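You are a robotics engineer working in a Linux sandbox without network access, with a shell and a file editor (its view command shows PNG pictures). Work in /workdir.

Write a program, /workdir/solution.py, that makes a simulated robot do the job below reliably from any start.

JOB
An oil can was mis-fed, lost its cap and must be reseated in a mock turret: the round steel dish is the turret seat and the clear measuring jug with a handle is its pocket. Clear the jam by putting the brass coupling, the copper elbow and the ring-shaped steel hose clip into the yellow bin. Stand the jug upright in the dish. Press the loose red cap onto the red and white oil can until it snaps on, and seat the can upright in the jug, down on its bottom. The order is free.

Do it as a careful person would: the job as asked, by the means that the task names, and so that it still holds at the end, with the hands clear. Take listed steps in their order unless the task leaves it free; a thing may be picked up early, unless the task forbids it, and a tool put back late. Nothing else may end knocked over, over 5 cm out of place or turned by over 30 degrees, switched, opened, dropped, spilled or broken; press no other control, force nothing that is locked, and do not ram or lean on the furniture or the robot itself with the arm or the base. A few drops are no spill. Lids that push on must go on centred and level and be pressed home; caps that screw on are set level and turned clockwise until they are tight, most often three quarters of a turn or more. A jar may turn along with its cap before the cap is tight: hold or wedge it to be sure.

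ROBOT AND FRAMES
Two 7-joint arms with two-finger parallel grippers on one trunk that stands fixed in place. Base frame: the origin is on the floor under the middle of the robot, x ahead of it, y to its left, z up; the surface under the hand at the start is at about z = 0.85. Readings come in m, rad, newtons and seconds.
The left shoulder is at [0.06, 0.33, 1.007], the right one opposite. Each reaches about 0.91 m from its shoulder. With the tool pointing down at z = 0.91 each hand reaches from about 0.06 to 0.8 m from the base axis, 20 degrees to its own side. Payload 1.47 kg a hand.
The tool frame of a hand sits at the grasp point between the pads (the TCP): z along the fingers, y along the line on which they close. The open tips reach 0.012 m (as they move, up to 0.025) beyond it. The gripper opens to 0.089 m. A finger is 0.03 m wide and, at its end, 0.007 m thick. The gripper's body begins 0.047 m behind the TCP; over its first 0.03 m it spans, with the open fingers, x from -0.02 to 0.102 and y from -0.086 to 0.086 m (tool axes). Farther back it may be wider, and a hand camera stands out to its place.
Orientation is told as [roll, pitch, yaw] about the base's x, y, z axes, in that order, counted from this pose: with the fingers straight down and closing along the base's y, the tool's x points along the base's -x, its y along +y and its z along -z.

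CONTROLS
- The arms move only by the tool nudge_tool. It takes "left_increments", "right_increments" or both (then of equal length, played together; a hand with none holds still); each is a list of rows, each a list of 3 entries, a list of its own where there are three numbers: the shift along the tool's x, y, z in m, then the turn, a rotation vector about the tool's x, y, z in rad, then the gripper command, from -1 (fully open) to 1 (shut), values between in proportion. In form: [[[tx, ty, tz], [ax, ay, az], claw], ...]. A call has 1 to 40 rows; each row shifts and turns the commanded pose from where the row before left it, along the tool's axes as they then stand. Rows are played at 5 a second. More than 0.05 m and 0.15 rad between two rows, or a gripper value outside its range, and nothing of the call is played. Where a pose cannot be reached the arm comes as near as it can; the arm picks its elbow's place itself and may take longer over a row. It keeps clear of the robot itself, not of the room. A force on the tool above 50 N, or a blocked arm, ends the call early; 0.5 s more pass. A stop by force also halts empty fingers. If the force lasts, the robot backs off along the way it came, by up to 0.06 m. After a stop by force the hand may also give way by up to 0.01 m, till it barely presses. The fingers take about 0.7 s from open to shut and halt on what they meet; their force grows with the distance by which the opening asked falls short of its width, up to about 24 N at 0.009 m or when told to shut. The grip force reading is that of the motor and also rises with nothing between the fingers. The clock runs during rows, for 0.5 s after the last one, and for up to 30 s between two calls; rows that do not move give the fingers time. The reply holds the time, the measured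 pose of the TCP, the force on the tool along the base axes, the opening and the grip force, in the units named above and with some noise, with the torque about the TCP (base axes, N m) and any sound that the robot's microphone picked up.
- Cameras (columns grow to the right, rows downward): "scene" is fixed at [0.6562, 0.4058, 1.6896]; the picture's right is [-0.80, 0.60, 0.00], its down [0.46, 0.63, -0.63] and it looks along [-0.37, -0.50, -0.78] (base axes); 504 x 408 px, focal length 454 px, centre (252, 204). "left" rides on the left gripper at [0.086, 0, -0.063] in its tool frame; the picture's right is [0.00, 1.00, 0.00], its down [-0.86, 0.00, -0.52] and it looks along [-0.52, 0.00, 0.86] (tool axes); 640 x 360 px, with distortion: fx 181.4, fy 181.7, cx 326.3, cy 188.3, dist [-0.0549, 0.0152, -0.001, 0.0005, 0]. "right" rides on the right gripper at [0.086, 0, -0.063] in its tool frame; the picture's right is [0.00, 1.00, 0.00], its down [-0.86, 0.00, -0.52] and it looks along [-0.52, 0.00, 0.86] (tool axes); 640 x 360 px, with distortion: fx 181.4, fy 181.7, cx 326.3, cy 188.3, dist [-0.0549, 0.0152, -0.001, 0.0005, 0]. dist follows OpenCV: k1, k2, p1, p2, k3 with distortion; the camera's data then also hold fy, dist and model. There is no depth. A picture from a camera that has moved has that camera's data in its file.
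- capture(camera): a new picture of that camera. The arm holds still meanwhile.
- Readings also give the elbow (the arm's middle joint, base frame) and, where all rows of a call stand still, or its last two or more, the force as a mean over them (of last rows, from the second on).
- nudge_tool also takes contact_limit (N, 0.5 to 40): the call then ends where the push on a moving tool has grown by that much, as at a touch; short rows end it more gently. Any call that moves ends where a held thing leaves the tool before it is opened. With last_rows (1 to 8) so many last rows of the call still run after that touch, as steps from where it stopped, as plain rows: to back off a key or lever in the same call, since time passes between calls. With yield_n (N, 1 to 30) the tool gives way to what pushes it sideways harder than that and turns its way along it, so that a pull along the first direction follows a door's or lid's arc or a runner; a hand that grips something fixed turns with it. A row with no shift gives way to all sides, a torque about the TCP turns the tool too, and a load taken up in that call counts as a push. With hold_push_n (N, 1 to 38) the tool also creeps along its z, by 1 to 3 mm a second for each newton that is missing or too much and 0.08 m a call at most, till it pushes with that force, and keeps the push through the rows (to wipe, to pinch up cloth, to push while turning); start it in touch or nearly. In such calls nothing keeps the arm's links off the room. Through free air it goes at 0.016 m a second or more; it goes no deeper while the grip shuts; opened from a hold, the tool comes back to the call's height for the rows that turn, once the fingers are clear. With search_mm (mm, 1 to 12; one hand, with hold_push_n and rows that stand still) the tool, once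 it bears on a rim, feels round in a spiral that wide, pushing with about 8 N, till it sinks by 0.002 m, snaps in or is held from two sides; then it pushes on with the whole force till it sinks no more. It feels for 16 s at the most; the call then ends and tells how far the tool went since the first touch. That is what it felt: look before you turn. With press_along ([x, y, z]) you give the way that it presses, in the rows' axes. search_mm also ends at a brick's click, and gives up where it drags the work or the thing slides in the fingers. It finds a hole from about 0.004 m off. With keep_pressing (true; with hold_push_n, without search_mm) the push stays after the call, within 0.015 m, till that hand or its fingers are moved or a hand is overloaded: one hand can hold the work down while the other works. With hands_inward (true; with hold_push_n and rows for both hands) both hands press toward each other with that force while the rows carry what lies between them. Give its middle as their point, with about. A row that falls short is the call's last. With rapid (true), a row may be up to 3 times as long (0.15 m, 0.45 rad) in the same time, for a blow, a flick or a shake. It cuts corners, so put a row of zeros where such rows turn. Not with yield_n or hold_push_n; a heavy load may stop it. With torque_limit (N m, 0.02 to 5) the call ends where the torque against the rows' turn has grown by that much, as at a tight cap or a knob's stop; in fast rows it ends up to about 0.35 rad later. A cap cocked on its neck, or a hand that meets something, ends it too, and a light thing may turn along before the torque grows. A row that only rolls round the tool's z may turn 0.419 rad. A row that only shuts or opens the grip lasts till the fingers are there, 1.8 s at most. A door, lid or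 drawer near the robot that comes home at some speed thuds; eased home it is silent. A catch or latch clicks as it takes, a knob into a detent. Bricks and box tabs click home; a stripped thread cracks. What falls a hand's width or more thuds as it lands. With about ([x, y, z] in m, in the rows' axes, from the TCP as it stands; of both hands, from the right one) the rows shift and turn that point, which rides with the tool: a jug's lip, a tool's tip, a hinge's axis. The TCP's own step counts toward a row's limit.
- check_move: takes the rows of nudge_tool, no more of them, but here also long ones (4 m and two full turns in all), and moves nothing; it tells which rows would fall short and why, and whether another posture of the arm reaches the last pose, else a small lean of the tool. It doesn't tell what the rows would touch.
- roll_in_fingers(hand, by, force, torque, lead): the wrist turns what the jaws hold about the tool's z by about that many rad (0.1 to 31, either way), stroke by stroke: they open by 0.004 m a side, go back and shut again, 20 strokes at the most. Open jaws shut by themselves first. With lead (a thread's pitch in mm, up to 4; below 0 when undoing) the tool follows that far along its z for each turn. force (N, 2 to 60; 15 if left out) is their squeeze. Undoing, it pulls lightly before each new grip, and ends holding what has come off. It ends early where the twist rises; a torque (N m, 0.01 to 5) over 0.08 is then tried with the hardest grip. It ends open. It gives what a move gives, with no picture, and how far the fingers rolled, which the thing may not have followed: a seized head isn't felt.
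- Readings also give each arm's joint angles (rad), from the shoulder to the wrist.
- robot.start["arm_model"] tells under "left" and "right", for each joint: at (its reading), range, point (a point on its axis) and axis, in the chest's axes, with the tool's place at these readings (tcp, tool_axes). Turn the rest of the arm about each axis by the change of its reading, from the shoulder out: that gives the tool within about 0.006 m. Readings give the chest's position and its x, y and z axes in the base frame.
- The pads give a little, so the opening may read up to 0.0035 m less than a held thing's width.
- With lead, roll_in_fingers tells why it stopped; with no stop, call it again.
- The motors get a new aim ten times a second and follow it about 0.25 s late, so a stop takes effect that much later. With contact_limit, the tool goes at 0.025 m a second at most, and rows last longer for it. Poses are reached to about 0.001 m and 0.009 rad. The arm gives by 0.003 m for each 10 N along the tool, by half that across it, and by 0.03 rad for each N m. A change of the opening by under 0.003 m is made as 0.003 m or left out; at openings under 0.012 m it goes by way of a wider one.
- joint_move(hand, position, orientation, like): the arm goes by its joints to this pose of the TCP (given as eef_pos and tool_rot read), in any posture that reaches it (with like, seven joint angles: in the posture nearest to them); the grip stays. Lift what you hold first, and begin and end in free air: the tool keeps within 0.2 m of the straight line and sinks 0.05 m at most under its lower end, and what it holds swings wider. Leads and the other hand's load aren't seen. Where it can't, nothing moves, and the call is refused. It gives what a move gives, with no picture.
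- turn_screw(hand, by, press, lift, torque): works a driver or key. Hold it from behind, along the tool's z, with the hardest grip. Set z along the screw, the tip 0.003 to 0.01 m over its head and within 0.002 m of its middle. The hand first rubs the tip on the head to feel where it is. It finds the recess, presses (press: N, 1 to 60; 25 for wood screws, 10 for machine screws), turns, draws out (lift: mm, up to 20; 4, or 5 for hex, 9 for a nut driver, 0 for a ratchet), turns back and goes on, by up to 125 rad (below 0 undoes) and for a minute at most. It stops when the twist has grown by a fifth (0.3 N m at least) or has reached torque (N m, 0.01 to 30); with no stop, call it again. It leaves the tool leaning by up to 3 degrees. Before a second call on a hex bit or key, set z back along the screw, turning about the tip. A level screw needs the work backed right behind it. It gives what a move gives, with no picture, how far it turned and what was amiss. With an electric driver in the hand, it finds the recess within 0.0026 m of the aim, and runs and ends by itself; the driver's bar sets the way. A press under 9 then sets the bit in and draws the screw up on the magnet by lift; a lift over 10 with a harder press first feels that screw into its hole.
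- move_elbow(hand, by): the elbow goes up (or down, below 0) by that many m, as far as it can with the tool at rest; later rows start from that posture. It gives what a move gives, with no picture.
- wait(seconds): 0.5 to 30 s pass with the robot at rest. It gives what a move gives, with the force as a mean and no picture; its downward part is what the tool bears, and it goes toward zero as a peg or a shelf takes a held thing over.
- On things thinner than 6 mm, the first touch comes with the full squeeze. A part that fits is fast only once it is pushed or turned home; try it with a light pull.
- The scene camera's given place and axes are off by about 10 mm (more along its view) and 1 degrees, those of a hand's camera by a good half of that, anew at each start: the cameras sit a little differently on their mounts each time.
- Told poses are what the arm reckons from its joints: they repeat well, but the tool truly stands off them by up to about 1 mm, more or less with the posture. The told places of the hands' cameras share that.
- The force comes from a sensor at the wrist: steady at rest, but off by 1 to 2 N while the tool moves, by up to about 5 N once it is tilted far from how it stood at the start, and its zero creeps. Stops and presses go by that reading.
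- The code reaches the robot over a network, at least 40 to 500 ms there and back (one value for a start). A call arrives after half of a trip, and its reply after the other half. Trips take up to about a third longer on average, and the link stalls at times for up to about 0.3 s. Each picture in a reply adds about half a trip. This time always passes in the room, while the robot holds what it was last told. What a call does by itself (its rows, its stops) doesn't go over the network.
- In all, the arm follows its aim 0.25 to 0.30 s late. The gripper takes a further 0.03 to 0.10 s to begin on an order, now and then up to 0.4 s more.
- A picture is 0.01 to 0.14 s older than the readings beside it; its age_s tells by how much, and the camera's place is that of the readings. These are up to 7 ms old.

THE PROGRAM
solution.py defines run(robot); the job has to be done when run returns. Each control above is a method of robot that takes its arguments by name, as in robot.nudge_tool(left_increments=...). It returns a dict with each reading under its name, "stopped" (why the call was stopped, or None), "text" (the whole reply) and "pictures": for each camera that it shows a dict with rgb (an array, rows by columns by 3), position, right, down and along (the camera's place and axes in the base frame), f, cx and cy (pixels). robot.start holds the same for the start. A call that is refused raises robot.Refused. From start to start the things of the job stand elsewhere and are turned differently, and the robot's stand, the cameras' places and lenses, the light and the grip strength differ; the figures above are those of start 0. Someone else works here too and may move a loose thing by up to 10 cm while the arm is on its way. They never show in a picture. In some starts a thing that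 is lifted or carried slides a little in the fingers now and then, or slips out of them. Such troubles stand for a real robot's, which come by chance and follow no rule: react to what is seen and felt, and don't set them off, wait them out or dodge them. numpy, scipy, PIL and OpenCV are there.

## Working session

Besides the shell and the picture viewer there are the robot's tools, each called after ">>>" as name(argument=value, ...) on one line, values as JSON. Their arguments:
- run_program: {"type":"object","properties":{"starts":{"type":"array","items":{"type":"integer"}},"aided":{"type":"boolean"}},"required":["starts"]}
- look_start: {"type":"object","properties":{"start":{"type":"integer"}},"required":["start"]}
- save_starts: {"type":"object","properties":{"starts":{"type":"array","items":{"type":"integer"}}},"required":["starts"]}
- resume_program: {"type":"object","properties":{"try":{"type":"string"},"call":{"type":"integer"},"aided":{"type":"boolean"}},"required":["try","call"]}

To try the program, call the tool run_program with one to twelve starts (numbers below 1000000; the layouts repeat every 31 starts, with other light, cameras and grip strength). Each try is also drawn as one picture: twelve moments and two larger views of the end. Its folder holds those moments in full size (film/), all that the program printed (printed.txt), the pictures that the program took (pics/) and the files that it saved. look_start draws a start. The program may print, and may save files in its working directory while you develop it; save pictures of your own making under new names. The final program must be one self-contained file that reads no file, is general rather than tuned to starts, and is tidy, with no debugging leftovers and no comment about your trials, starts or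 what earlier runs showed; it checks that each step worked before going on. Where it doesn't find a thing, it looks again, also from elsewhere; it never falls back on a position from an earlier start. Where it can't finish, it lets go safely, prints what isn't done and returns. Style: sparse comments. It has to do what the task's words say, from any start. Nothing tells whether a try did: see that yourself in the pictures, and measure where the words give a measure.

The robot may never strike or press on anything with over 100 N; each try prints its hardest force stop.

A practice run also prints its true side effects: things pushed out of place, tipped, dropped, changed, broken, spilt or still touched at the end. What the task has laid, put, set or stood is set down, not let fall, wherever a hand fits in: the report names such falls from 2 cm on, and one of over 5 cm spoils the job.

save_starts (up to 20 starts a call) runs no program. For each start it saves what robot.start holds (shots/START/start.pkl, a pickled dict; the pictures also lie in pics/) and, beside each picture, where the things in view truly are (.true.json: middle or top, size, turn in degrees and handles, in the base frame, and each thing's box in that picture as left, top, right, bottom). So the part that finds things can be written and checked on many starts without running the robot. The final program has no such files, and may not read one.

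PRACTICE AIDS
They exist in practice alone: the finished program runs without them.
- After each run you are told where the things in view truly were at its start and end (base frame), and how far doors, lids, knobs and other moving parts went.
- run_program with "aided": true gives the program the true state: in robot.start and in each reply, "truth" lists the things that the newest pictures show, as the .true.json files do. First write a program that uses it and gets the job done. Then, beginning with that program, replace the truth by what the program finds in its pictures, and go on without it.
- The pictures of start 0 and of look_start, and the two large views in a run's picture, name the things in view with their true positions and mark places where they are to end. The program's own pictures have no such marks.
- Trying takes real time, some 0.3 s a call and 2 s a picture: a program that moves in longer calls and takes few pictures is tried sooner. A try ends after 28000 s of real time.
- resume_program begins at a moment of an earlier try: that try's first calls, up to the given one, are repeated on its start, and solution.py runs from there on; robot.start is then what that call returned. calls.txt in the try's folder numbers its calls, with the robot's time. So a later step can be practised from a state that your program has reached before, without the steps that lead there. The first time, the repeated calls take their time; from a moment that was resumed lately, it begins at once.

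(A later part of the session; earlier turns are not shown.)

View /workdir/dev/m1.png

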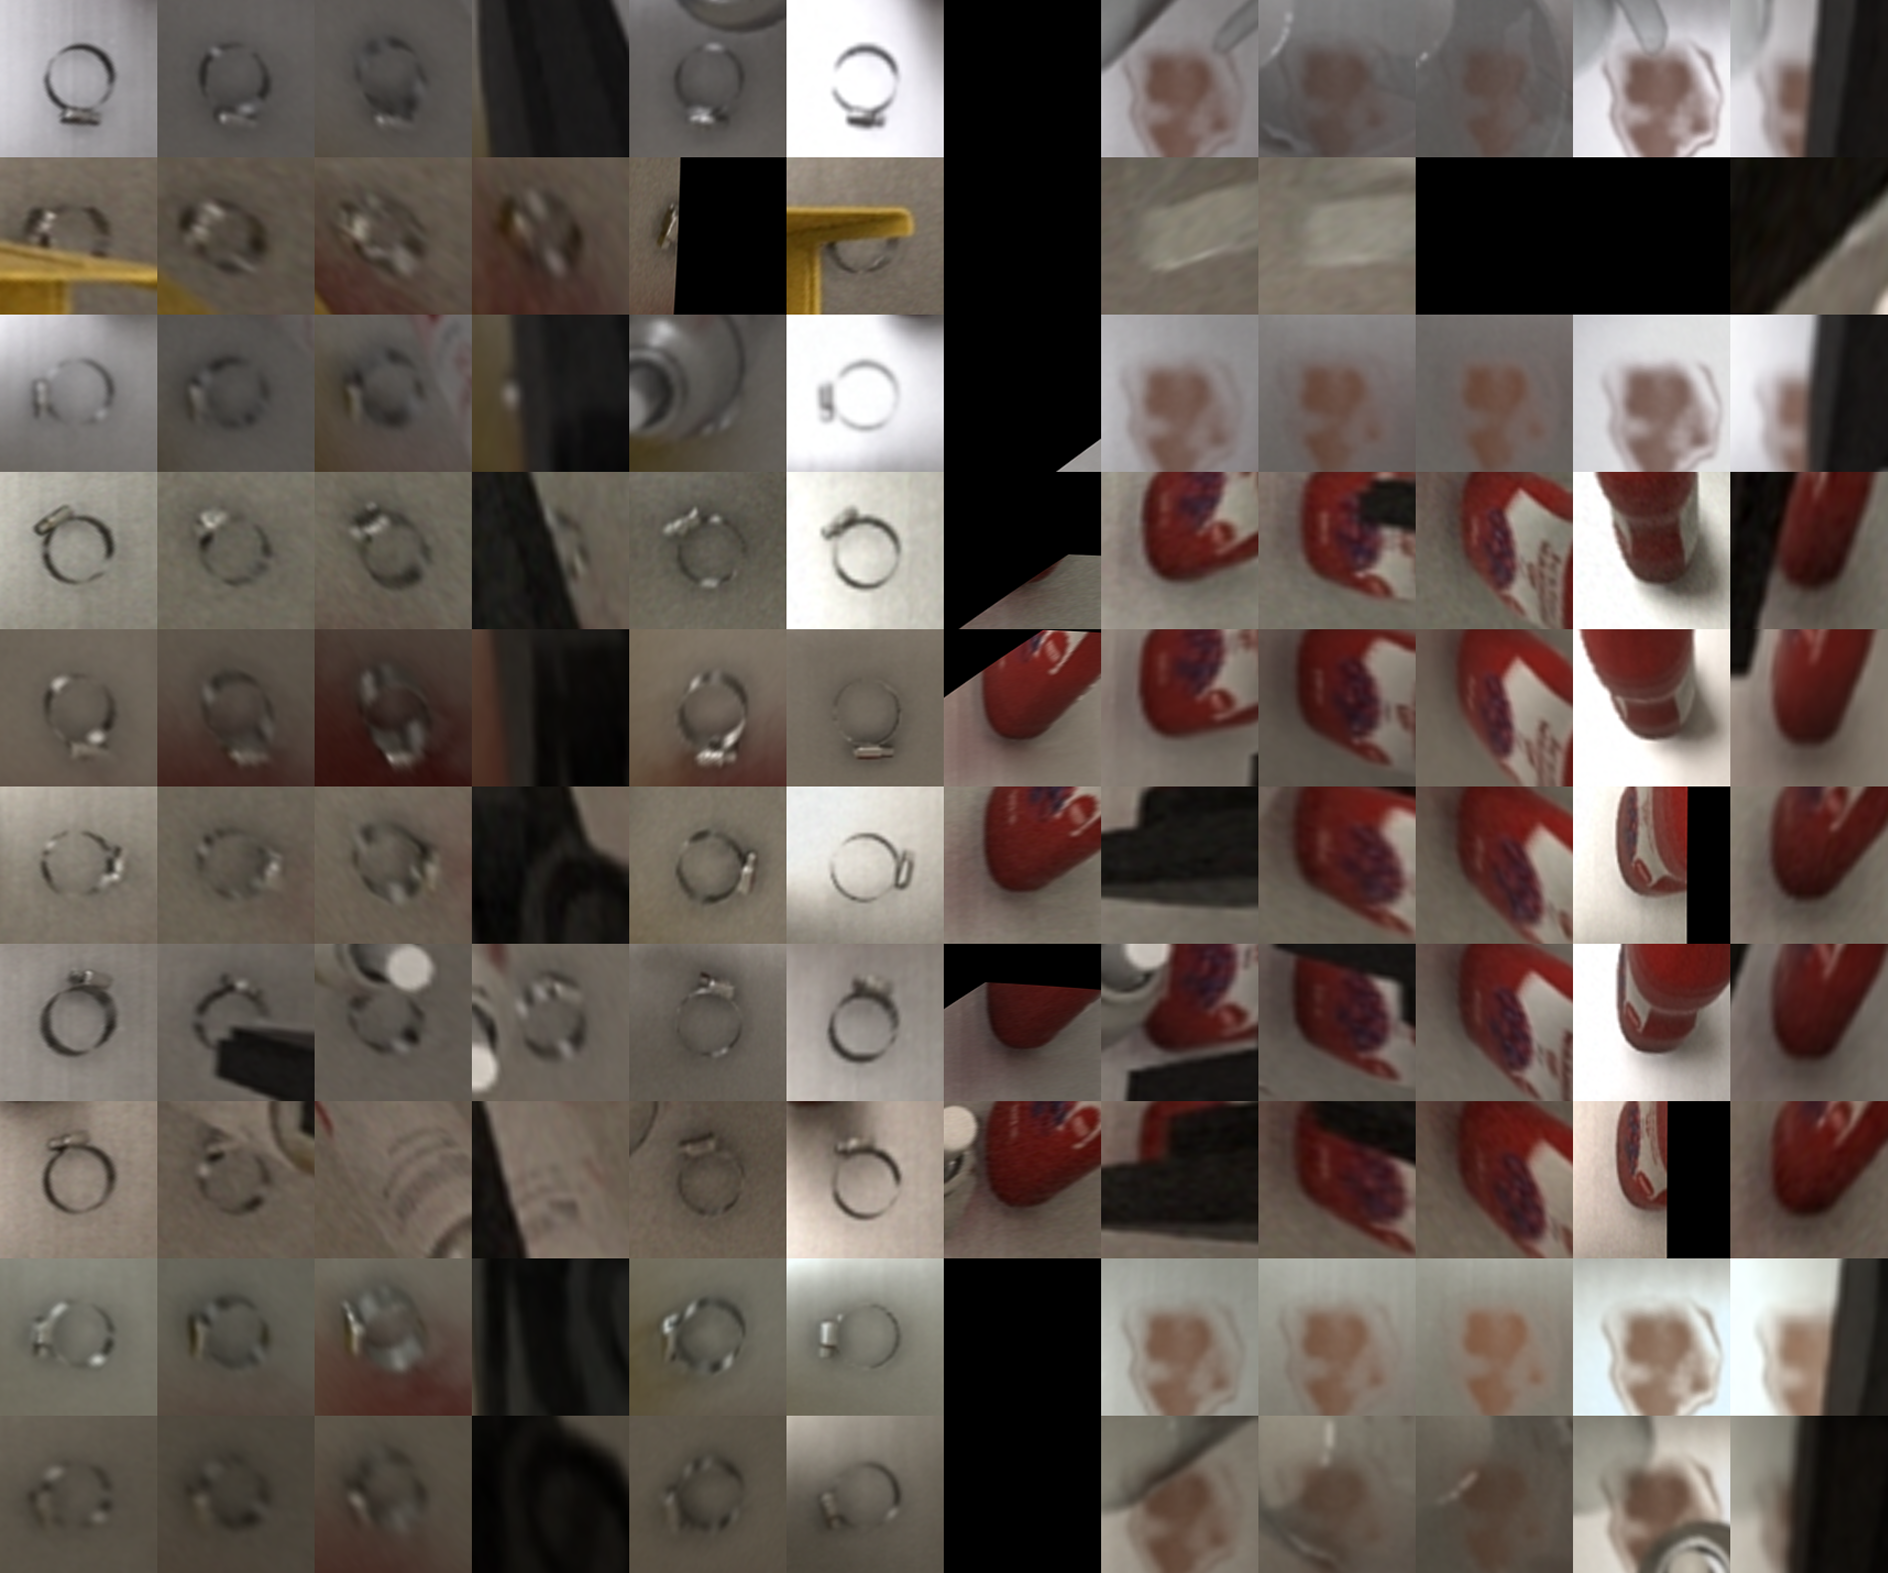

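```bash
cd /workdir/dev; ls -la; cat p_head.py p_arm.py
```

```text
total 9084
drwxr-xr-x 2 agent agent    4096 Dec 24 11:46 .
drwxr-xr-x 7 agent agent    4096 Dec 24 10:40 ..
-rw-r--r-- 1 agent agent 2291851 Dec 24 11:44 a.png
-rw-r--r-- 1 agent agent  415953 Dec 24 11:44 b.png
-rw-r--r-- 1 agent agent    2202 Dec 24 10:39 base.py
-rw-r--r-- 1 agent agent 1049463 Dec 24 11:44 c.png
-rw-r--r-- 1 agent agent    1859 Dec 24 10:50 cal0.py
-rw-r--r-- 1 agent agent    2522 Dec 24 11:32 cal1.py
-rw-r--r-- 1 agent agent    1955 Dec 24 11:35 cals.pkl
-rw-r--r-- 1 agent agent    1164 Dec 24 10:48 cam.py
-rw-r--r-- 1 agent agent     701 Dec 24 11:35 col.py
-rw-r--r-- 1 agent agent    1323 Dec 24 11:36 col2.py
-rw-r--r-- 1 agent agent     176 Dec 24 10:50 corr5.npy
-rw-r--r-- 1 agent agent     814 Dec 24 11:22 creep.py
-rw-r--r-- 1 agent agent     880 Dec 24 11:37 data.py
-rw-r--r-- 1 agent agent     952 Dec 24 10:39 e1.py
-rw-r--r-- 1 agent agent    2735 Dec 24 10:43 e2.py
-rw-r--r-- 1 agent agent     790 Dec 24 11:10 lay.py
-rw-r--r-- 1 agent agent 2735073 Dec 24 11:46 m1.png
-rw-r--r-- 1 agent agent 2620513 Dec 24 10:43 m2.png
-rw-r--r-- 1 agent agent     327 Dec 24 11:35 mkcal.py
-rw-r--r-- 1 agent agent     622 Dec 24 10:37 mont.py
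-rw-r--r-- 1 agent agent     501 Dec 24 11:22 moved.py
-rw-r--r-- 1 agent agent     454 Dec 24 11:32 noise.py
-rw-r--r-- 1 agent agent    2476 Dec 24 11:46 o1.txt
-rw-r--r-- 1 agent agent     909 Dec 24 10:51 orth.py
-rw-r--r-- 1 agent agent    3270 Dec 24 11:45 p_aid.py
-rw-r--r-- 1 agent agent   10062 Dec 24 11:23 p_arm.py
-rw-r--r-- 1 agent agent    2129 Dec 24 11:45 p_head.py
-rw-r--r-- 1 agent agent   13640 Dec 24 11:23 p_job.py
-rw-r--r-- 1 agent agent   10450 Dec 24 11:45 p_see.py
-rw-r--r-- 1 agent agent     247 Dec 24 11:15 p_tail_aid.py
-rw-r--r-- 1 agent agent     462 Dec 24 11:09 show.py
-rw-r--r-- 1 agent agent     710 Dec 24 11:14 simgap.py
-rw-r--r-- 1 agent agent    1176 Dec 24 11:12 simplan.py
-rw-r--r-- 1 agent agent     333 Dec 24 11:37 t1.py
-rw-r--r-- 1 agent agent    1270 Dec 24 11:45 t2.py
-rw-r--r-- 1 agent agent    1692 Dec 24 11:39 t3.py
-rw-r--r-- 1 agent agent    1358 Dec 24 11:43 t4.py
-rw-r--r-- 1 agent agent     605 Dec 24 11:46 t5.py
-rw-r--r-- 1 agent agent     719 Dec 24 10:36 tab.py
-rw-r--r-- 1 agent agent     916 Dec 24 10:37 tab2.py
"""Clear a jammed mock turret, stand the jug in the dish, cap the oil can and seat it in the jug.

The right arm does the work and its camera does the looking. Things are found by fitting their
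known shapes to the pictures; a place is (x, y, turn), a hand pose is (x, y, z, heading, pitch, roll).
"""
from itertools import product

import cv2
import numpy as np
from scipy import fft
from scipy.ndimage import gaussian_filter, map_coordinates
from scipy.optimize import least_squares
from scipy.spatial import cKDTree
from scipy.spatial.transform import Rotation

TABLE = 0.85
DISH_FLOOR, DISH_TOP, DISH_RIM, DISH_BASE = 0.014, 0.042, 0.0745, 0.062
JUG_FLOOR, JUG_TOP, JUG_RIM, JUG_BASE = 0.004, 0.145, 0.0595, 0.0495
CAN_RADIUS, CAN_SHOULDER, CAN_TOP, CAP_HEIGHT = 0.033, 0.130, 0.162, 0.0455
BIN_LENGTH, BIN_WIDTH, BIN_TOP, BIN_FRONT, BIN_FLOOR = 0.1165, 0.074, 0.125, 0.062, 0.003
FULL_OPENING = 0.0888
UP = np.array([0, 0, 1.0, 0, 0, 0])


class Setback(Exception):
    """A step did not work and has to be tried again."""


class Slipped(Setback):
    """The hand has lost what it held."""


def wrap(angle):
    return (angle + np.pi) % (2 * np.pi) - np.pi


def unit(angle):
    return np.stack([np.cos(angle), np.sin(angle)], -1)


def turned(points, angle):
    c, s = np.cos(angle), np.sin(angle)
    return np.asarray(points, float) @ np.array([[c, s, 0], [-s, c, 0], [0, 0, 1]])


def placed(points, place, lift=0.0):
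    return turned(points, place[2]) + [place[0], place[1], TABLE + lift]


def ring(radius, z, count=48, centre=(0, 0)):
    angles = np.linspace(0, 2 * np.pi, count, endpoint=False)
    return np.column_stack([centre + radius * unit(angles), np.full(count, z)])


def block(xs, ys, zs, step=0.01):
    axes = [np.linspace(min(a), max(a), int(np.ceil(np.ptp(a) / step)) + 1) for a in (xs, ys, zs)]
    return np.stack(np.meshgrid(*axes), -1).reshape(-1, 3)


def disc(radius, z, step=0.006):
    inside = block((-radius, radius), (-radius, radius), (z, z), step)
    inside = inside[np.hypot(inside[:, 0], inside[:, 1]) < radius]
    return np.vstack([inside, ring(radius, z, int(1500 * radius))])


# ---------------------------------------------------------------- the arm

SHOULDER = np.array([0.06, -0.33, 1.007])
FLIP = np.diag([1.0, -1.0, -1.0])


def axes_of(pose):
    """Tool axes. The heading is the side that the camera is on; a pitch above 0 raises it."""
    return (Rotation.from_euler("z", pose[3]).as_matrix() @ FLIP
            @ Rotation.from_euler("XY", [pose[5], pose[4]]).as_matrix())


def bearing(point):
    return np.arctan2(point[1] - SHOULDER[1], point[0] - SHOULDER[0])


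def hand_pose(point, heading, pitch=0.0, roll=0.0):
    """The heading is unwrapped into the range of the last joint."""
    return np.array([*point, bearing(point) + wrap(heading - bearing(point)), pitch, roll])


def within_reach(pose):
    fingers = axes_of(pose)[:, 2]
    wrist = pose[:3] - 0.247 * fingers - SHOULDER
    along = wrist @ fingers
    across = np.linalg.norm(wrist - along * fingers) - 0.076
    return np.hypot(along, across) < 0.632


def tip_depth(opening):
    """How far the fingertips reach beyond the TCP."""
    return np.sqrt(0.055 ** 2 - (opening / 2 - 0.009) ** 2) - 0.0304


def finger_points(opening, side):
    tip, inner = tip_depth(opening), opening / 2
    return np.vstack([block((-0.015, 0.015), (inner, inner + 0.007), (tip, tip - 0.012), 0.005),
                      block((-0.016, 0.016), (inner, inner + 0.013), (tip - 0.012, tip - 0.045), 0.008)]
                     ) * [1, side, 1]


def body_points(opening):
    tip, inner = tip_depth(opening), opening / 2
    links = [[x, side * (inner + 0.014 + 0.036 * t), tip - 0.045 - 0.024 * t]
             for x in (-0.012, 0, 0.012) for side in (-1, 1) for t in np.linspace(0, 1, 6)]
    return np.vstack([links,
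                      block((-0.021, 0.021), (-0.055, 0.055), (-0.047, -0.08), 0.012),
                      block((-0.033, 0.033), (-0.055, 0.055), (-0.095, -0.2), 0.022),
                      block((-0.056, -0.03), (-0.02, 0.02), (-0.087, -0.122), 0.012),
                      block((0.08, 0.102), (-0.017, 0.017), (-0.072, -0.072), 0.012),
                      block((0.07, 0.11), (-0.017, 0.017), (-0.087, -0.1), 0.014),
                      block((0.04, 0.06), (0, 0), (-0.105, -0.105))])


class Arm:
    def __init__(self, robot):
        self.robot, self.reply, self.heard = robot, robot.start, ""
        self.claw = -1.0
        self.aim = self.pose

    @property
    def pose(self):
        axes = Rotation.from_euler("xyz", self.reply["right_tool_rot"]).as_matrix() @ np.diag([-1, 1, -1])
        heading, roll, pitch = Rotation.from_matrix(FLIP @ axes).as_euler("ZXY")
        roughly = bearing(self.reply["right_eef_pos"]) - self.reply["right_joint angles"][6]
        return np.array([*self.reply["right_eef_pos"], roughly + wrap(-heading - roughly), pitch, roll])

    @property
    def opening(self):
        return self.reply["right_width"]

    @property
    def push(self):
        return self.reply["right_force"][2]

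    def play(self, rows, **options):
        self.reply = self.robot.nudge_tool(right_increments=rows, **options)
        self.heard += str(self.reply.get("heard", ""))
        if "left the tool" in (self.reply["stopped"] or ""):
            self.aim = self.pose
            raise Slipped("it slipped out of the fingers")
        return not self.reply["stopped"]

    def move(self, *poses, step=0.045, **options):
        """Goes through the poses in straight lines. False if the arm was stopped on the way."""
        rows, last = [], self.aim
        for pose in poses:
            turn = np.abs(pose[3:] - last[3:]).sum()
            count = int(max(np.linalg.norm(pose[:3] - last[:3]) / step, turn / min(0.145, 4 * step))) + 1
            for following in np.linspace(last, pose, count + 1)[1:]:
                axes = axes_of(last)
                rows.append([((following[:3] - last[:3]) @ axes).tolist(),
                             Rotation.from_matrix(axes.T @ axes_of(following)).as_rotvec().tolist(), self.claw])
                last = following
        self.aim = np.array(last)
        for first in range(0, len(rows), 40):
            if not self.play(rows[first:first + 40], **options):
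                self.aim = self.pose
                return False
        return True

    def go(self, *poses, step=0.045):
        """A move through free air that has to arrive."""
        arrived = self.move(*poses, step=step)
        error = self.pose - poses[-1]
        if not arrived or np.linalg.norm(error[:3]) > 0.005 or np.abs(error[3:]).max() > 0.04:
            self.aim = self.pose
            raise Setback(self.reply["stopped"] or "the arm fell short")

    def feel(self, pose, force=3.0, step=0.005):
        """A slow move that ends at a touch. True if it touched."""
        return not self.move(pose, step=step, contact_limit=force)

    def set_opening(self, opening):
        self.claw = float(np.clip(1 - 2 * opening / FULL_OPENING, -1, 1))

    def grip(self, opening):
        self.set_opening(opening)
        self.play([[[0, 0, 0], [0, 0, 0], self.claw]] * 3)

    def weigh(self):
        self.reply = self.robot.wait(seconds=0.5)
        return -self.push

    def raise_elbow(self):
        if self.reply["right_elbow"][2] < TABLE + 0.3:
            self.reply = self.robot.move_elbow(hand="right", by=0.15)

    def park_left(self):
        position = np.array(self.reply["left_eef_pos"])
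        shift = (np.array([0.3, 0.48, max(position[2], 1.25)]) - position) * [-1, 1, -1]
        count = int(np.linalg.norm(shift) / 0.045) + 1
        self.reply = self.robot.nudge_tool(left_increments=[[(shift / count).tolist(), [0, 0, 0], -1]] * count)


# ---------------------------------------------------------------- keeping clear

def extruded(section, xs):
    return np.array([[x, y, z] for x in np.linspace(*xs, 14) for y, z in section])


def hexagon(xs):
    angles = np.radians(np.arange(0, 360, 20))
    radii = 0.0135 / np.cos(angles % (np.pi / 3) - np.pi / 6)
    return extruded(radii[:, None] * unit(angles) + [0, 0.0135], xs)


def pipe(xs):
    return extruded(ring(0.012, 0, 18, (0, 0.0125))[:, :2], xs)


def tops_of(name):
    """Points on the upper surface of a thing, in its own frame."""
    length, width = BIN_LENGTH, BIN_WIDTH
    return np.vstack({
        "bin": lambda: [block((-length, length), (side * width, side * (width - 0.004)), [BIN_TOP], 0.004)
                        for side in (-1, 1)]
        + [block((-length, 0.02 - length), (-width, width), [BIN_TOP], 0.005),
           block((length - 0.004, length), (-width, width), [BIN_FRONT], 0.004)],
        "dish": lambda: [ring(DISH_BASE + t * (DISH_RIM - DISH_BASE), DISH_FLOOR + t * (DISH_TOP - DISH_FLOOR), 120)
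                         for t in np.linspace(0, 1, 5)],
        "jug": lambda: [ring(JUG_RIM, JUG_TOP, 90), block((0.06, 0.102), (-0.012, 0.012), [JUG_TOP], 0.006),
                        block((-0.072, -0.06), (-0.015, 0.015), [JUG_TOP], 0.006)],
        "can": lambda: [disc(CAN_RADIUS, CAN_SHOULDER + 0.005), disc(0.017, CAN_TOP)],
        "cap": lambda: [disc(CAN_RADIUS, CAP_HEIGHT)],
        "beaker": lambda: [disc(0.04, 0.1)],
        "clip": lambda: [ring(0.0205, 0.012), block((0.02, 0.029), (-0.01, 0.018), [0.012], 0.004)],
        "coupling": lambda: [hexagon([-0.026, 0.026])],
        "elbow": lambda: [pipe([-0.008, 0.0365]), pipe([-0.008, 0.0365])[:, [1, 0, 2]]],
    }[name]())


class Obstacles:
    """Columns that stand on the table, given by their top points."""

    def __init__(self, tops):
        self.tops = tops
        columns = [tops - [0, 0, drop] for drop in np.arange(0, 0.24, 0.004)]
        self.tree = cKDTree(np.vstack([c[c[:, 2] > TABLE] for c in columns]))
        self.flat = cKDTree(tops[:, :2])

    def gap(self, pose, points, enough):
        """Least distance from points of the tool frame, as a share of what is enough."""
        distances = self.tree.query(points @ axes_of(pose).T + pose[:3], distance_upper_bound=enough)[0]
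        return min(distances.min() / enough, 1.0)

    def safe_heights(self, poses, points, margin):
        """The least height of the TCP at each pose that keeps the points over everything."""
        cell, corner = 0.005, np.array([-0.2, -1.3])
        heights = np.full((300, 440), TABLE, np.float32)
        np.maximum.at(heights, tuple(((self.tops[:, :2] - corner) / cell).astype(int).T), self.tops[:, 2])
        size = 2 * int(margin / cell) + 1
        heights = cv2.dilate(heights, cv2.getStructuringElement(cv2.MORPH_ELLIPSE, (size, size)))
        least = []
        for pose in poses:
            offsets = points @ axes_of(pose).T
            cells = ((offsets[:, :2] + pose[:2] - corner) / cell).astype(int)
            least.append((heights[tuple(cells.T)] - offsets[:, 2]).max() + 0.025)
        return np.array(least)

    def route(self, start, goal, points, floor):
        """A low path over everything: straight up, across, straight down."""
        best, best_cost = None, np.inf
        way = goal[:2] - start[:2]
        aside = np.array([-way[1], way[0]]) / (np.linalg.norm(way) + 1e-9)
        share = np.linspace(0, 1, int(max(np.linalg.norm(way) / 0.025, abs(goal[3] - start[3]) / 0.13)) + 2)
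        for margin, bend in product((0.035, 0.02, 0.01), (0, -0.05, 0.05, -0.1, 0.1, -0.15, 0.15)):
            if 10 * (0.035 - margin) + abs(bend) + 2 * min(start[2], goal[2]) > best_cost:
                continue
            path = start + share[:, None] * (goal - start)
            path[:, :2] += bend * np.sin(np.pi * share)[:, None] * aside
            least = np.maximum(self.safe_heights(path, points, margin), floor)
            apart = np.abs(np.arange(len(path))[:, None] - np.arange(len(path)))
            path[:, 2] = np.maximum(path[:, 2], (least - 0.03 * np.maximum(apart - 1, 0)).max(1))
            cost = (path[:, 2].max() + path[:, 2].mean() + 10 * (0.035 - margin) + abs(bend)
                    + sum(not within_reach(pose) for pose in path))
            if cost < best_cost:
                best, best_cost = path, cost
        return [*best, goal]
```

```bash
cd /workdir/dev; cat p_job.py p_aid.py p_tail_aid.py
```

```text
# ---------------------------------------------------------------- the job

SURVEY = [(0.42, -0.40, 130), (0.42, -0.12, 175), (0.42, 0.10, 180), (0.42, 0.10, 90), (0.55, -0.12, 0), (0.48, -0.33, -90)]
PITCHES = np.radians([0, 12, 24, 36, 48])
HEADINGS = np.radians(np.arange(0, 360, 15))
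CRUISE = TABLE + CAN_TOP + 0.05

# Grips in a part's own frame: middle, direction of closing, width of the part, opening before.
GRIPS = {
    "coupling": [((0, 0), np.pi / 2, 0.031, 0.041), ((0, 0), 0, 0.052, 0.064)],
    "elbow": [((0.030, 0), np.pi / 2, 0.025, 0.035), ((0, 0.030), 0, 0.025, 0.035),
              ((0.012, 0.006), 0, 0.048, 0.061), ((0.006, 0.012), np.pi / 2, 0.048, 0.061)],
    "clip": [((0, 0), angle, 0.041, 0.056) for angle in np.radians([75, 90, 105, 120])] + [((0.004, 0), 0, 0.049, 0.062)],
}


class Job:
    def __init__(self, robot):
        self.arm = Arm(robot)
        self.scene = Scene(self.arm)
        self.load = np.zeros((0, 3))
        self.slots = []
        self.done = set()

    def choose(self, options, without, rise=0.1, room=0.025):
        """The best of (pose, opening, cost, ...): in reach, clear of things, and little turning."""
        obstacles = self.scene.obstacles(without)
        best, best_cost = None, np.inf
        for option in sorted(options, key=lambda option: option[2]):
            pose, opening, cost = option[:3]
            twist = abs(pose[3] - bearing(pose))
            cost += 1.0 * abs(pose[4]) + 0.03 * abs(pose[3] - self.arm.aim[3]) + 4 * max(twist - 2.4, 0)
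            if cost > best_cost or twist > 2.8 or not (within_reach(pose) and within_reach(pose + rise * UP)):
                continue
            fingers = np.vstack([finger_points(opening, side) for side in (-1, 1)])
            cost += 2 * (1 - obstacles.gap(pose, np.vstack([fingers, self.load]), 0.008)) ** 2
            gap = obstacles.gap(pose, body_points(opening), room)
            cost += 5 * (1 - gap) ** 2 + 30 * max(0.25 - gap, 0)
            if cost < best_cost:
                best, best_cost = option, cost
        if best is None:
            raise Setback("out of reach")
        print('   choose', np.round(best[0], 3), round(best_cost, 2))
        return best

    def travel(self, goal, without=(), floor=CRUISE, step=0.045):
        start = self.arm.aim
        if np.linalg.norm(goal[:2] - start[:2]) < 0.012 and np.abs(goal[3:] - start[3:]).max() < 0.15:
            return self.arm.go(goal, step=step)
        self.arm.raise_elbow()
        opening = self.arm.opening
        points = np.vstack([finger_points(opening, -1), finger_points(opening, 1), body_points(opening), self.load])
        self.arm.go(*self.scene.obstacles(without).route(start, goal, points, floor), step=step)

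    def approach(self, name, plan, hover, **travel):
        """Goes to where the planned pose can be seen from, until the thing is where it was thought to be."""
        for _ in range(4):
            pose, opening = plan()[:2]
            if not len(self.load):
                self.arm.set_opening(opening)
            self.travel(hover(pose), **travel)
            if self.scene.update(name) < 0.012:
                return plan()
        raise Setback(f"the {name} is never where it was seen")

    def grasp(self, pose, opening, width, above):
        self.arm.set_opening(opening)
        self.travel(pose + above * UP)
        if self.arm.feel(pose):
            if self.arm.pose[2] > pose[2] + 0.004:
                self.arm.go(pose + above * UP)
                raise Setback("the fingers met something on the way down")
            self.arm.move(self.arm.aim + 0.002 * UP)
        self.arm.grip(0)
        if not width[0] < self.arm.opening < width[1]:
            self.arm.grip(opening)
            self.arm.go(pose + above * UP)
            raise Setback("the grip missed")
        self.held = self.arm.opening

    def check_hold(self):
        if self.arm.opening < 0.6 * self.held:
            raise Slipped("it slipped out of the fingers")

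    def carry(self, points):
        """Takes points of the base frame as what the hand now holds."""
        pose = self.arm.pose
        self.load = (points - pose[:3]) @ axes_of(pose)

    def release(self, opening, rise):
        self.arm.grip(opening)
        self.load = np.zeros((0, 3))
        self.arm.go(self.arm.aim + rise * UP, step=0.025)

    def plan_part(self, name):
        place, floor = self.scene.places[name], TABLE + self.scene.support(name)
        options = []
        for (middle, closing, width, opening), side, pitch in product(GRIPS[name], (-1, 1), PITCHES):
            heading = place[2] + closing + side * np.pi / 2
            tips = placed([*middle, 0], place)
            tips[2] = floor + (0.0015 if name == "clip" else 0.005) + 0.015 * np.sin(pitch)
            pose = hand_pose(tips, heading, pitch)
            pose[:3] -= tip_depth(width) * axes_of(pose)[:, 2]
            options.append((pose, opening, 20 * width, width))
        return self.choose(options, [name], rise=0.16)

    def plan_slot(self):
        """A free spot on the bin's floor. The hand leans so that its camera stays over the wall."""
        place, options = self.scene.places["bin"], []
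        for along, across, side, skew, pitch in product(
                (0.03, 0.04, 0.05, 0.06), (0.025, 0.038), (-1, 1), np.radians([-30, -15, 0, 15, 30]), np.radians([13, 18])):
            spot = np.array([along, side * across])
            pose = hand_pose(placed([*spot, BIN_FLOOR + 0.01], place), place[2] + side * (np.pi / 2 + skew), pitch)
            pose[:3] -= tip_depth(self.held) * axes_of(pose)[:, 2]
            crowding = sum(height * max(1 - np.linalg.norm(spot - taken) / 0.06, 0) for taken, height in self.slots)
            options.append((pose, self.held + 0.008, 120 * crowding + 30 * max(0.05 - along, 0), spot))
        return self.choose(options, [], rise=0.16, room=0.014)

    def clear(self, name):
        pose, opening, _, width = self.approach(name, lambda: self.plan_part(name), lambda p: p + 0.08 * UP)
        self.grasp(pose, opening, (width - 0.009, width + 0.008), 0.04)
        self.carry(self.scene.tops(name) - [0, 0, 0.005])
        self.scene.places.pop(name)
        pose, opening, _, spot = self.approach("bin", self.plan_slot, lambda p: p + 0.16 * UP, floor=TABLE, step=0.035)
        self.travel(pose + 0.135 * UP)
        self.check_hold()
        self.arm.feel(pose - 0.008 * UP, 2.5)
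        print('   bin stop', spot, np.round(self.arm.pose - pose, 4), self.arm.reply['right_force'])
        self.check_hold()
        if self.arm.pose[2] > pose[2] + 0.04:
            self.arm.go(pose + 0.17 * UP)
            raise Setback("the hand met the bin")
        self.release(self.held + 0.008, 0.15)
        self.slots.append((spot, tops_of(name)[:, 2].max()))

    def plan_jug_grip(self):
        place, options = self.scene.places["jug"], []
        slope = (JUG_RIM - JUG_BASE) / JUG_TOP
        for around, side, pitch in product(np.radians([-120, -105, -90, -75, -60, 60, 75, 90, 105, 120]), (-1, 1), PITCHES):
            point = placed([*(JUG_RIM - 0.002) * unit(around), JUG_TOP - 0.008], place)
            pose = hand_pose(point, place[2] + around + side * np.pi / 2, pitch, side * slope)
            options.append((pose, 0.04, 0.3 * abs(abs(around) - np.pi / 2)))
        return self.choose(options, ["jug"])

    def plan_set_down(self, centre, held_at, gripped, without, rise):
        """Poses that put the carried thing's base, which was at held_at in the pose gripped, onto centre."""
        options = []
        for turn in HEADINGS:
            point = centre + turned(gripped[:3] - held_at, turn)
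            options.append((hand_pose(point, gripped[3] + turn, *gripped[4:]), self.held + 0.008, -gripped[4], turn))
        return self.choose(options, without, rise)

    def stand_jug(self):
        pose, opening, _ = self.approach("jug", self.plan_jug_grip, lambda p: p + 0.08 * UP)
        self.scene.update("can", "cap", "dish")
        empty = self.arm.weigh()
        self.grasp(pose, opening, (-1, 0.012), 0.045)
        place, gripped = self.scene.places.pop("jug"), self.arm.pose
        base = placed([0, 0, 0], place)
        self.carry(placed(np.vstack([ring(JUG_BASE, 0), ring(JUG_RIM, 0.1), ring(JUG_RIM, JUG_TOP),
                                     block((0.08, 0.102), (-0.012, 0.012), (0.035, JUG_TOP))]), place))
        self.arm.go(self.arm.aim + 0.03 * UP, step=0.015)
        print('   jug weight', self.arm.weigh() - empty, self.held)

        def plan():
            centre = placed([0, 0, DISH_FLOOR], self.scene.places["dish"])
            return self.plan_set_down(centre, base, gripped, ["dish"], 0.06)
        pose, _, _, turn = self.approach("dish", plan, lambda p: p + 0.055 * UP, floor=TABLE, step=0.03)
        self.travel(pose + 0.045 * UP)
        touched = self.arm.feel(pose - 0.008 * UP, 3)
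        print('   jug stop', touched, np.round(self.arm.pose - pose, 4), self.arm.reply['right_force'])
        if not touched or self.arm.pose[2] > pose[2] + 0.012:
            raise Setback("the jug did not come down on the dish's floor")
        self.release(0.03, 0.08)
        self.scene.places["jug"] = np.array([*self.scene.places["dish"][:2], place[2] + turn])
        self.scene.update("jug", "dish")

    def plan_cap_grip(self):
        cap, can = self.scene.places["cap"], self.scene.places["can"]
        top = placed([0, 0, CAN_TOP + 0.07], can)
        pitch = next((p for p in PITCHES if within_reach(hand_pose(top, bearing(top) + 0.4, p))), PITCHES[-1])
        height = tip_depth(0.066) * np.cos(pitch) + 0.015 * np.sin(pitch) + 0.005
        return self.choose([(hand_pose(placed([0, 0, height], cap), heading, pitch), 0.085, 0.0) for heading in HEADINGS], ["cap"])

    def cap_can(self):
        pose, opening, _ = self.approach("cap", self.plan_cap_grip, lambda p: p + 0.08 * UP)
        self.grasp(pose, opening, (0.058, 0.07), 0.055)
        place, gripped = self.scene.places.pop("cap"), self.arm.pose
        base = placed([0, 0, 0], place)
        self.carry(placed(ring(CAN_RADIUS, 0), place))
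        self.scene.update()

        def plan():
            centre = placed([0, 0, CAN_SHOULDER], self.scene.places["can"])
            return self.plan_set_down(centre, base, gripped, ["can"], 0.07)

        def aside(pose):
            return pose + [*-0.045 * unit(pose[3]), 0.07, 0, 0, 0]
        pose = self.approach("can", plan, aside, floor=TABLE)[0]
        self.arm.go(pose + 0.07 * UP, pose + 0.042 * UP, step=0.02)
        self.scene.update()
        empty = self.arm.weigh()
        self.arm.heard = ""
        self.arm.feel(pose - 0.004 * UP, 3)
        print('   cap touch', np.round(self.arm.pose - pose, 4), self.arm.reply['right_force'])
        for _ in range(8):
            self.arm.move(self.arm.aim - 0.003 * UP, step=0.0016)
            print('   press', np.round(self.arm.pose - pose, 4), self.arm.reply['right_force'], self.arm.heard)
            if "snap" in self.arm.heard:
                break
        else:
            raise Setback("the cap did not snap on")
        self.arm.move(self.arm.pose)
        self.empty = empty

    def seat_can(self):
        place, gripped = self.scene.places.pop("can"), self.arm.pose
        base = placed([0, 0, 0], place)
        self.carry(placed(np.vstack([ring(CAN_RADIUS, 0), ring(CAN_RADIUS, 0.06)]), place))
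        self.arm.move(self.arm.aim + 0.025 * UP, step=0.01)
        print('   can weight', self.arm.weigh() - self.empty)

        def plan():
            centre = placed([0, 0, DISH_FLOOR + JUG_FLOOR], self.scene.places["jug"])
            return self.plan_set_down(centre, base, gripped, ["jug", "dish"], 0.17)
        pose = self.approach("jug", plan, lambda p: p + 0.165 * UP, floor=TABLE, step=0.03)[0]
        self.travel(pose + 0.16 * UP)
        touched = self.arm.feel(pose - 0.008 * UP, 4)
        print('   can stop', touched, np.round(self.arm.pose - pose, 4), self.arm.reply['right_force'])
        self.release(self.held + 0.01, 0.1)
        self.scene.update()

    def run(self):
        self.arm.park_left()
        self.arm.reply = self.arm.robot.move_elbow(hand="right", by=0.15)
        self.survey()
        steps = [(n, lambda n=n: self.clear(n)) for n in ("clip", "elbow", "coupling")]
        for name, step in steps + [("jug", self.stand_jug), ("cap", self.cap_can), ("can", self.seat_can)]:
            for attempt in range(3):
                print('STEP', name, self.arm.reply['time'])
                try:
                    step()
                    break
                except Setback as why:
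                    print('SETBACK', name, why, self.arm.reply['time'], self.arm.reply['stopped'], np.round(self.arm.pose, 3), self.arm.opening)
                    self.arm.robot.wait(seconds=2)
                    r = self.scene.look('scene')
                    print([t for t in r['truth'] if NAMES.get(t['name']) == name or t.get('tilt', 0) > 3 and 'offcut' not in t['name']])
                    if len(self.load) and not isinstance(why, Slipped) or name == 'can':
                        return
                    self.load = np.zeros((0, 3))
                    self.arm.go(np.array([*self.arm.aim[:2], max(self.arm.aim[2], 1.1), *self.arm.aim[3:]]))
                    self.survey()

    def survey(self):
        self.arm.set_opening(0.02)
        views = []
        for x, y, heading in SURVEY:
            self.arm.go(hand_pose((x, y, TABLE + 0.3), np.radians(heading)))
            views.append(self.scene.look(tag='survey'))
        self.scene.survey(views)


def run(robot):
    Job(robot).run()

import pickle
NAMES = {'steel parts dish': 'dish', 'parts bin': 'bin', 'hose clip': 'clip', 'measuring jug': 'jug', 'penetrating oil can': 'can',
         'lid': 'cap', 'copper elbow': 'elbow', 'fluxed brass coupling': 'coupling', 'lab beaker': 'beaker'}
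def true_places(things):
    out = {}
    bins = [t for t in things if t['name'] == 'parts bin']
    for t in things:
        n = NAMES.get(t['name'])
        if n is None: continue
        if n == 'bin' and t['centre'][0] > min(b['centre'][0] for b in bins): continue
        c, a = np.array(t['centre'][:2]), np.radians(t['yaw'])
        if n == 'jug': c = c - 0.0143 * unit(a)
        if n == 'bin': a -= np.pi / 2
        if n == 'clip': a -= np.pi / 2; c = c - 0.0046 * unit(a)
        if n == 'elbow': c = c + 0.0163 * unit(a - np.pi / 4); a += np.pi / 2
        out[n] = np.array([*c, a])
    return out
LOG = []
class Scene:
    def __init__(self, arm):
        self.arm, self.places, self.true, self.extra = arm, {}, {}, {}
        self.note(arm.reply['truth'])
    def note(self, things):
        self.true.update(true_places(things))
        for t in things:
            if t['name'] == 'washing-up liquid': self.extra['bottle'] = np.vstack([disc(0.04, 0.16), disc(0.02, 0.225)]) + [*t['centre'][:2], TABLE]
    def look(self, camera='right', tag=''):
        r = self.arm.robot.capture(camera=camera)
        self.note(r['truth'])
        LOG.append(dict(tag=tag, cam=camera, pic=r['pictures'][camera], truth=r['truth'], r={k: v for k, v in self.arm.reply.items() if k not in ('pictures', 'truth', 'text')}))
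        return r
    def survey(self, views):
        self.places = dict(self.true)
    def update(self, *names):
        self.look(tag=' '.join(names))
        moved = 0
        for n in names:
            moved = max(moved, np.linalg.norm(self.true[n][:2] - self.places[n][:2]))
            self.places[n] = self.true[n]
        for n in self.places:
            d = np.linalg.norm(self.true[n][:2] - self.places[n][:2])
            if d > 0.005: print('   OTHER MOVED', n, round(d, 3), self.arm.reply['time'])
        if moved > 0.005: print('   MOVED', names, round(moved, 3), self.arm.reply['time'])
        return moved
    def support(self, name):
        inside = name != 'dish' and 'dish' in self.places and np.linalg.norm(self.places[name][:2] - self.places['dish'][:2]) < DISH_BASE
        return DISH_FLOOR if inside else 0.0
    def tops(self, name):
        return placed(tops_of(name), self.places[name], self.support(name))
    def obstacles(self, without=()):
        return Obstacles(np.vstack([self.tops(n) for n in self.places if n not in without] + list(self.extra.values())))

_play = Arm.play
_last = {}
def _watch(self, rows, **o):
    try:
        return _play(self, rows, **o)
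    finally:
        for t in self.reply.get('truth', []):
            n = NAMES.get(t['name'])
            if n in (None, 'bin'): continue
            c = np.array(t['centre'])
            if n in _last and np.linalg.norm(c - _last[n]) > 0.008 and abs(c[2] - _last[n][2]) < 0.003 and np.linalg.norm(c[:2] - self.pose[:2]) > 0.1:
                print('   WATCH', n, _last[n], '->', c, 't', self.reply['time'], 'hand', np.round(self.pose[:3], 2))
            _last[n] = c
Arm.play = _watch

_run = run
_out = []
def print(*a):
    _out.append(' '.join(str(x) for x in a))
def run(robot):
    try:
        _run(robot)
    finally:
        pickle.dump(LOG, open('log.pkl', 'wb'))
        open('dbg.txt', 'w').write('\n'.join(_out) + '\n')
```

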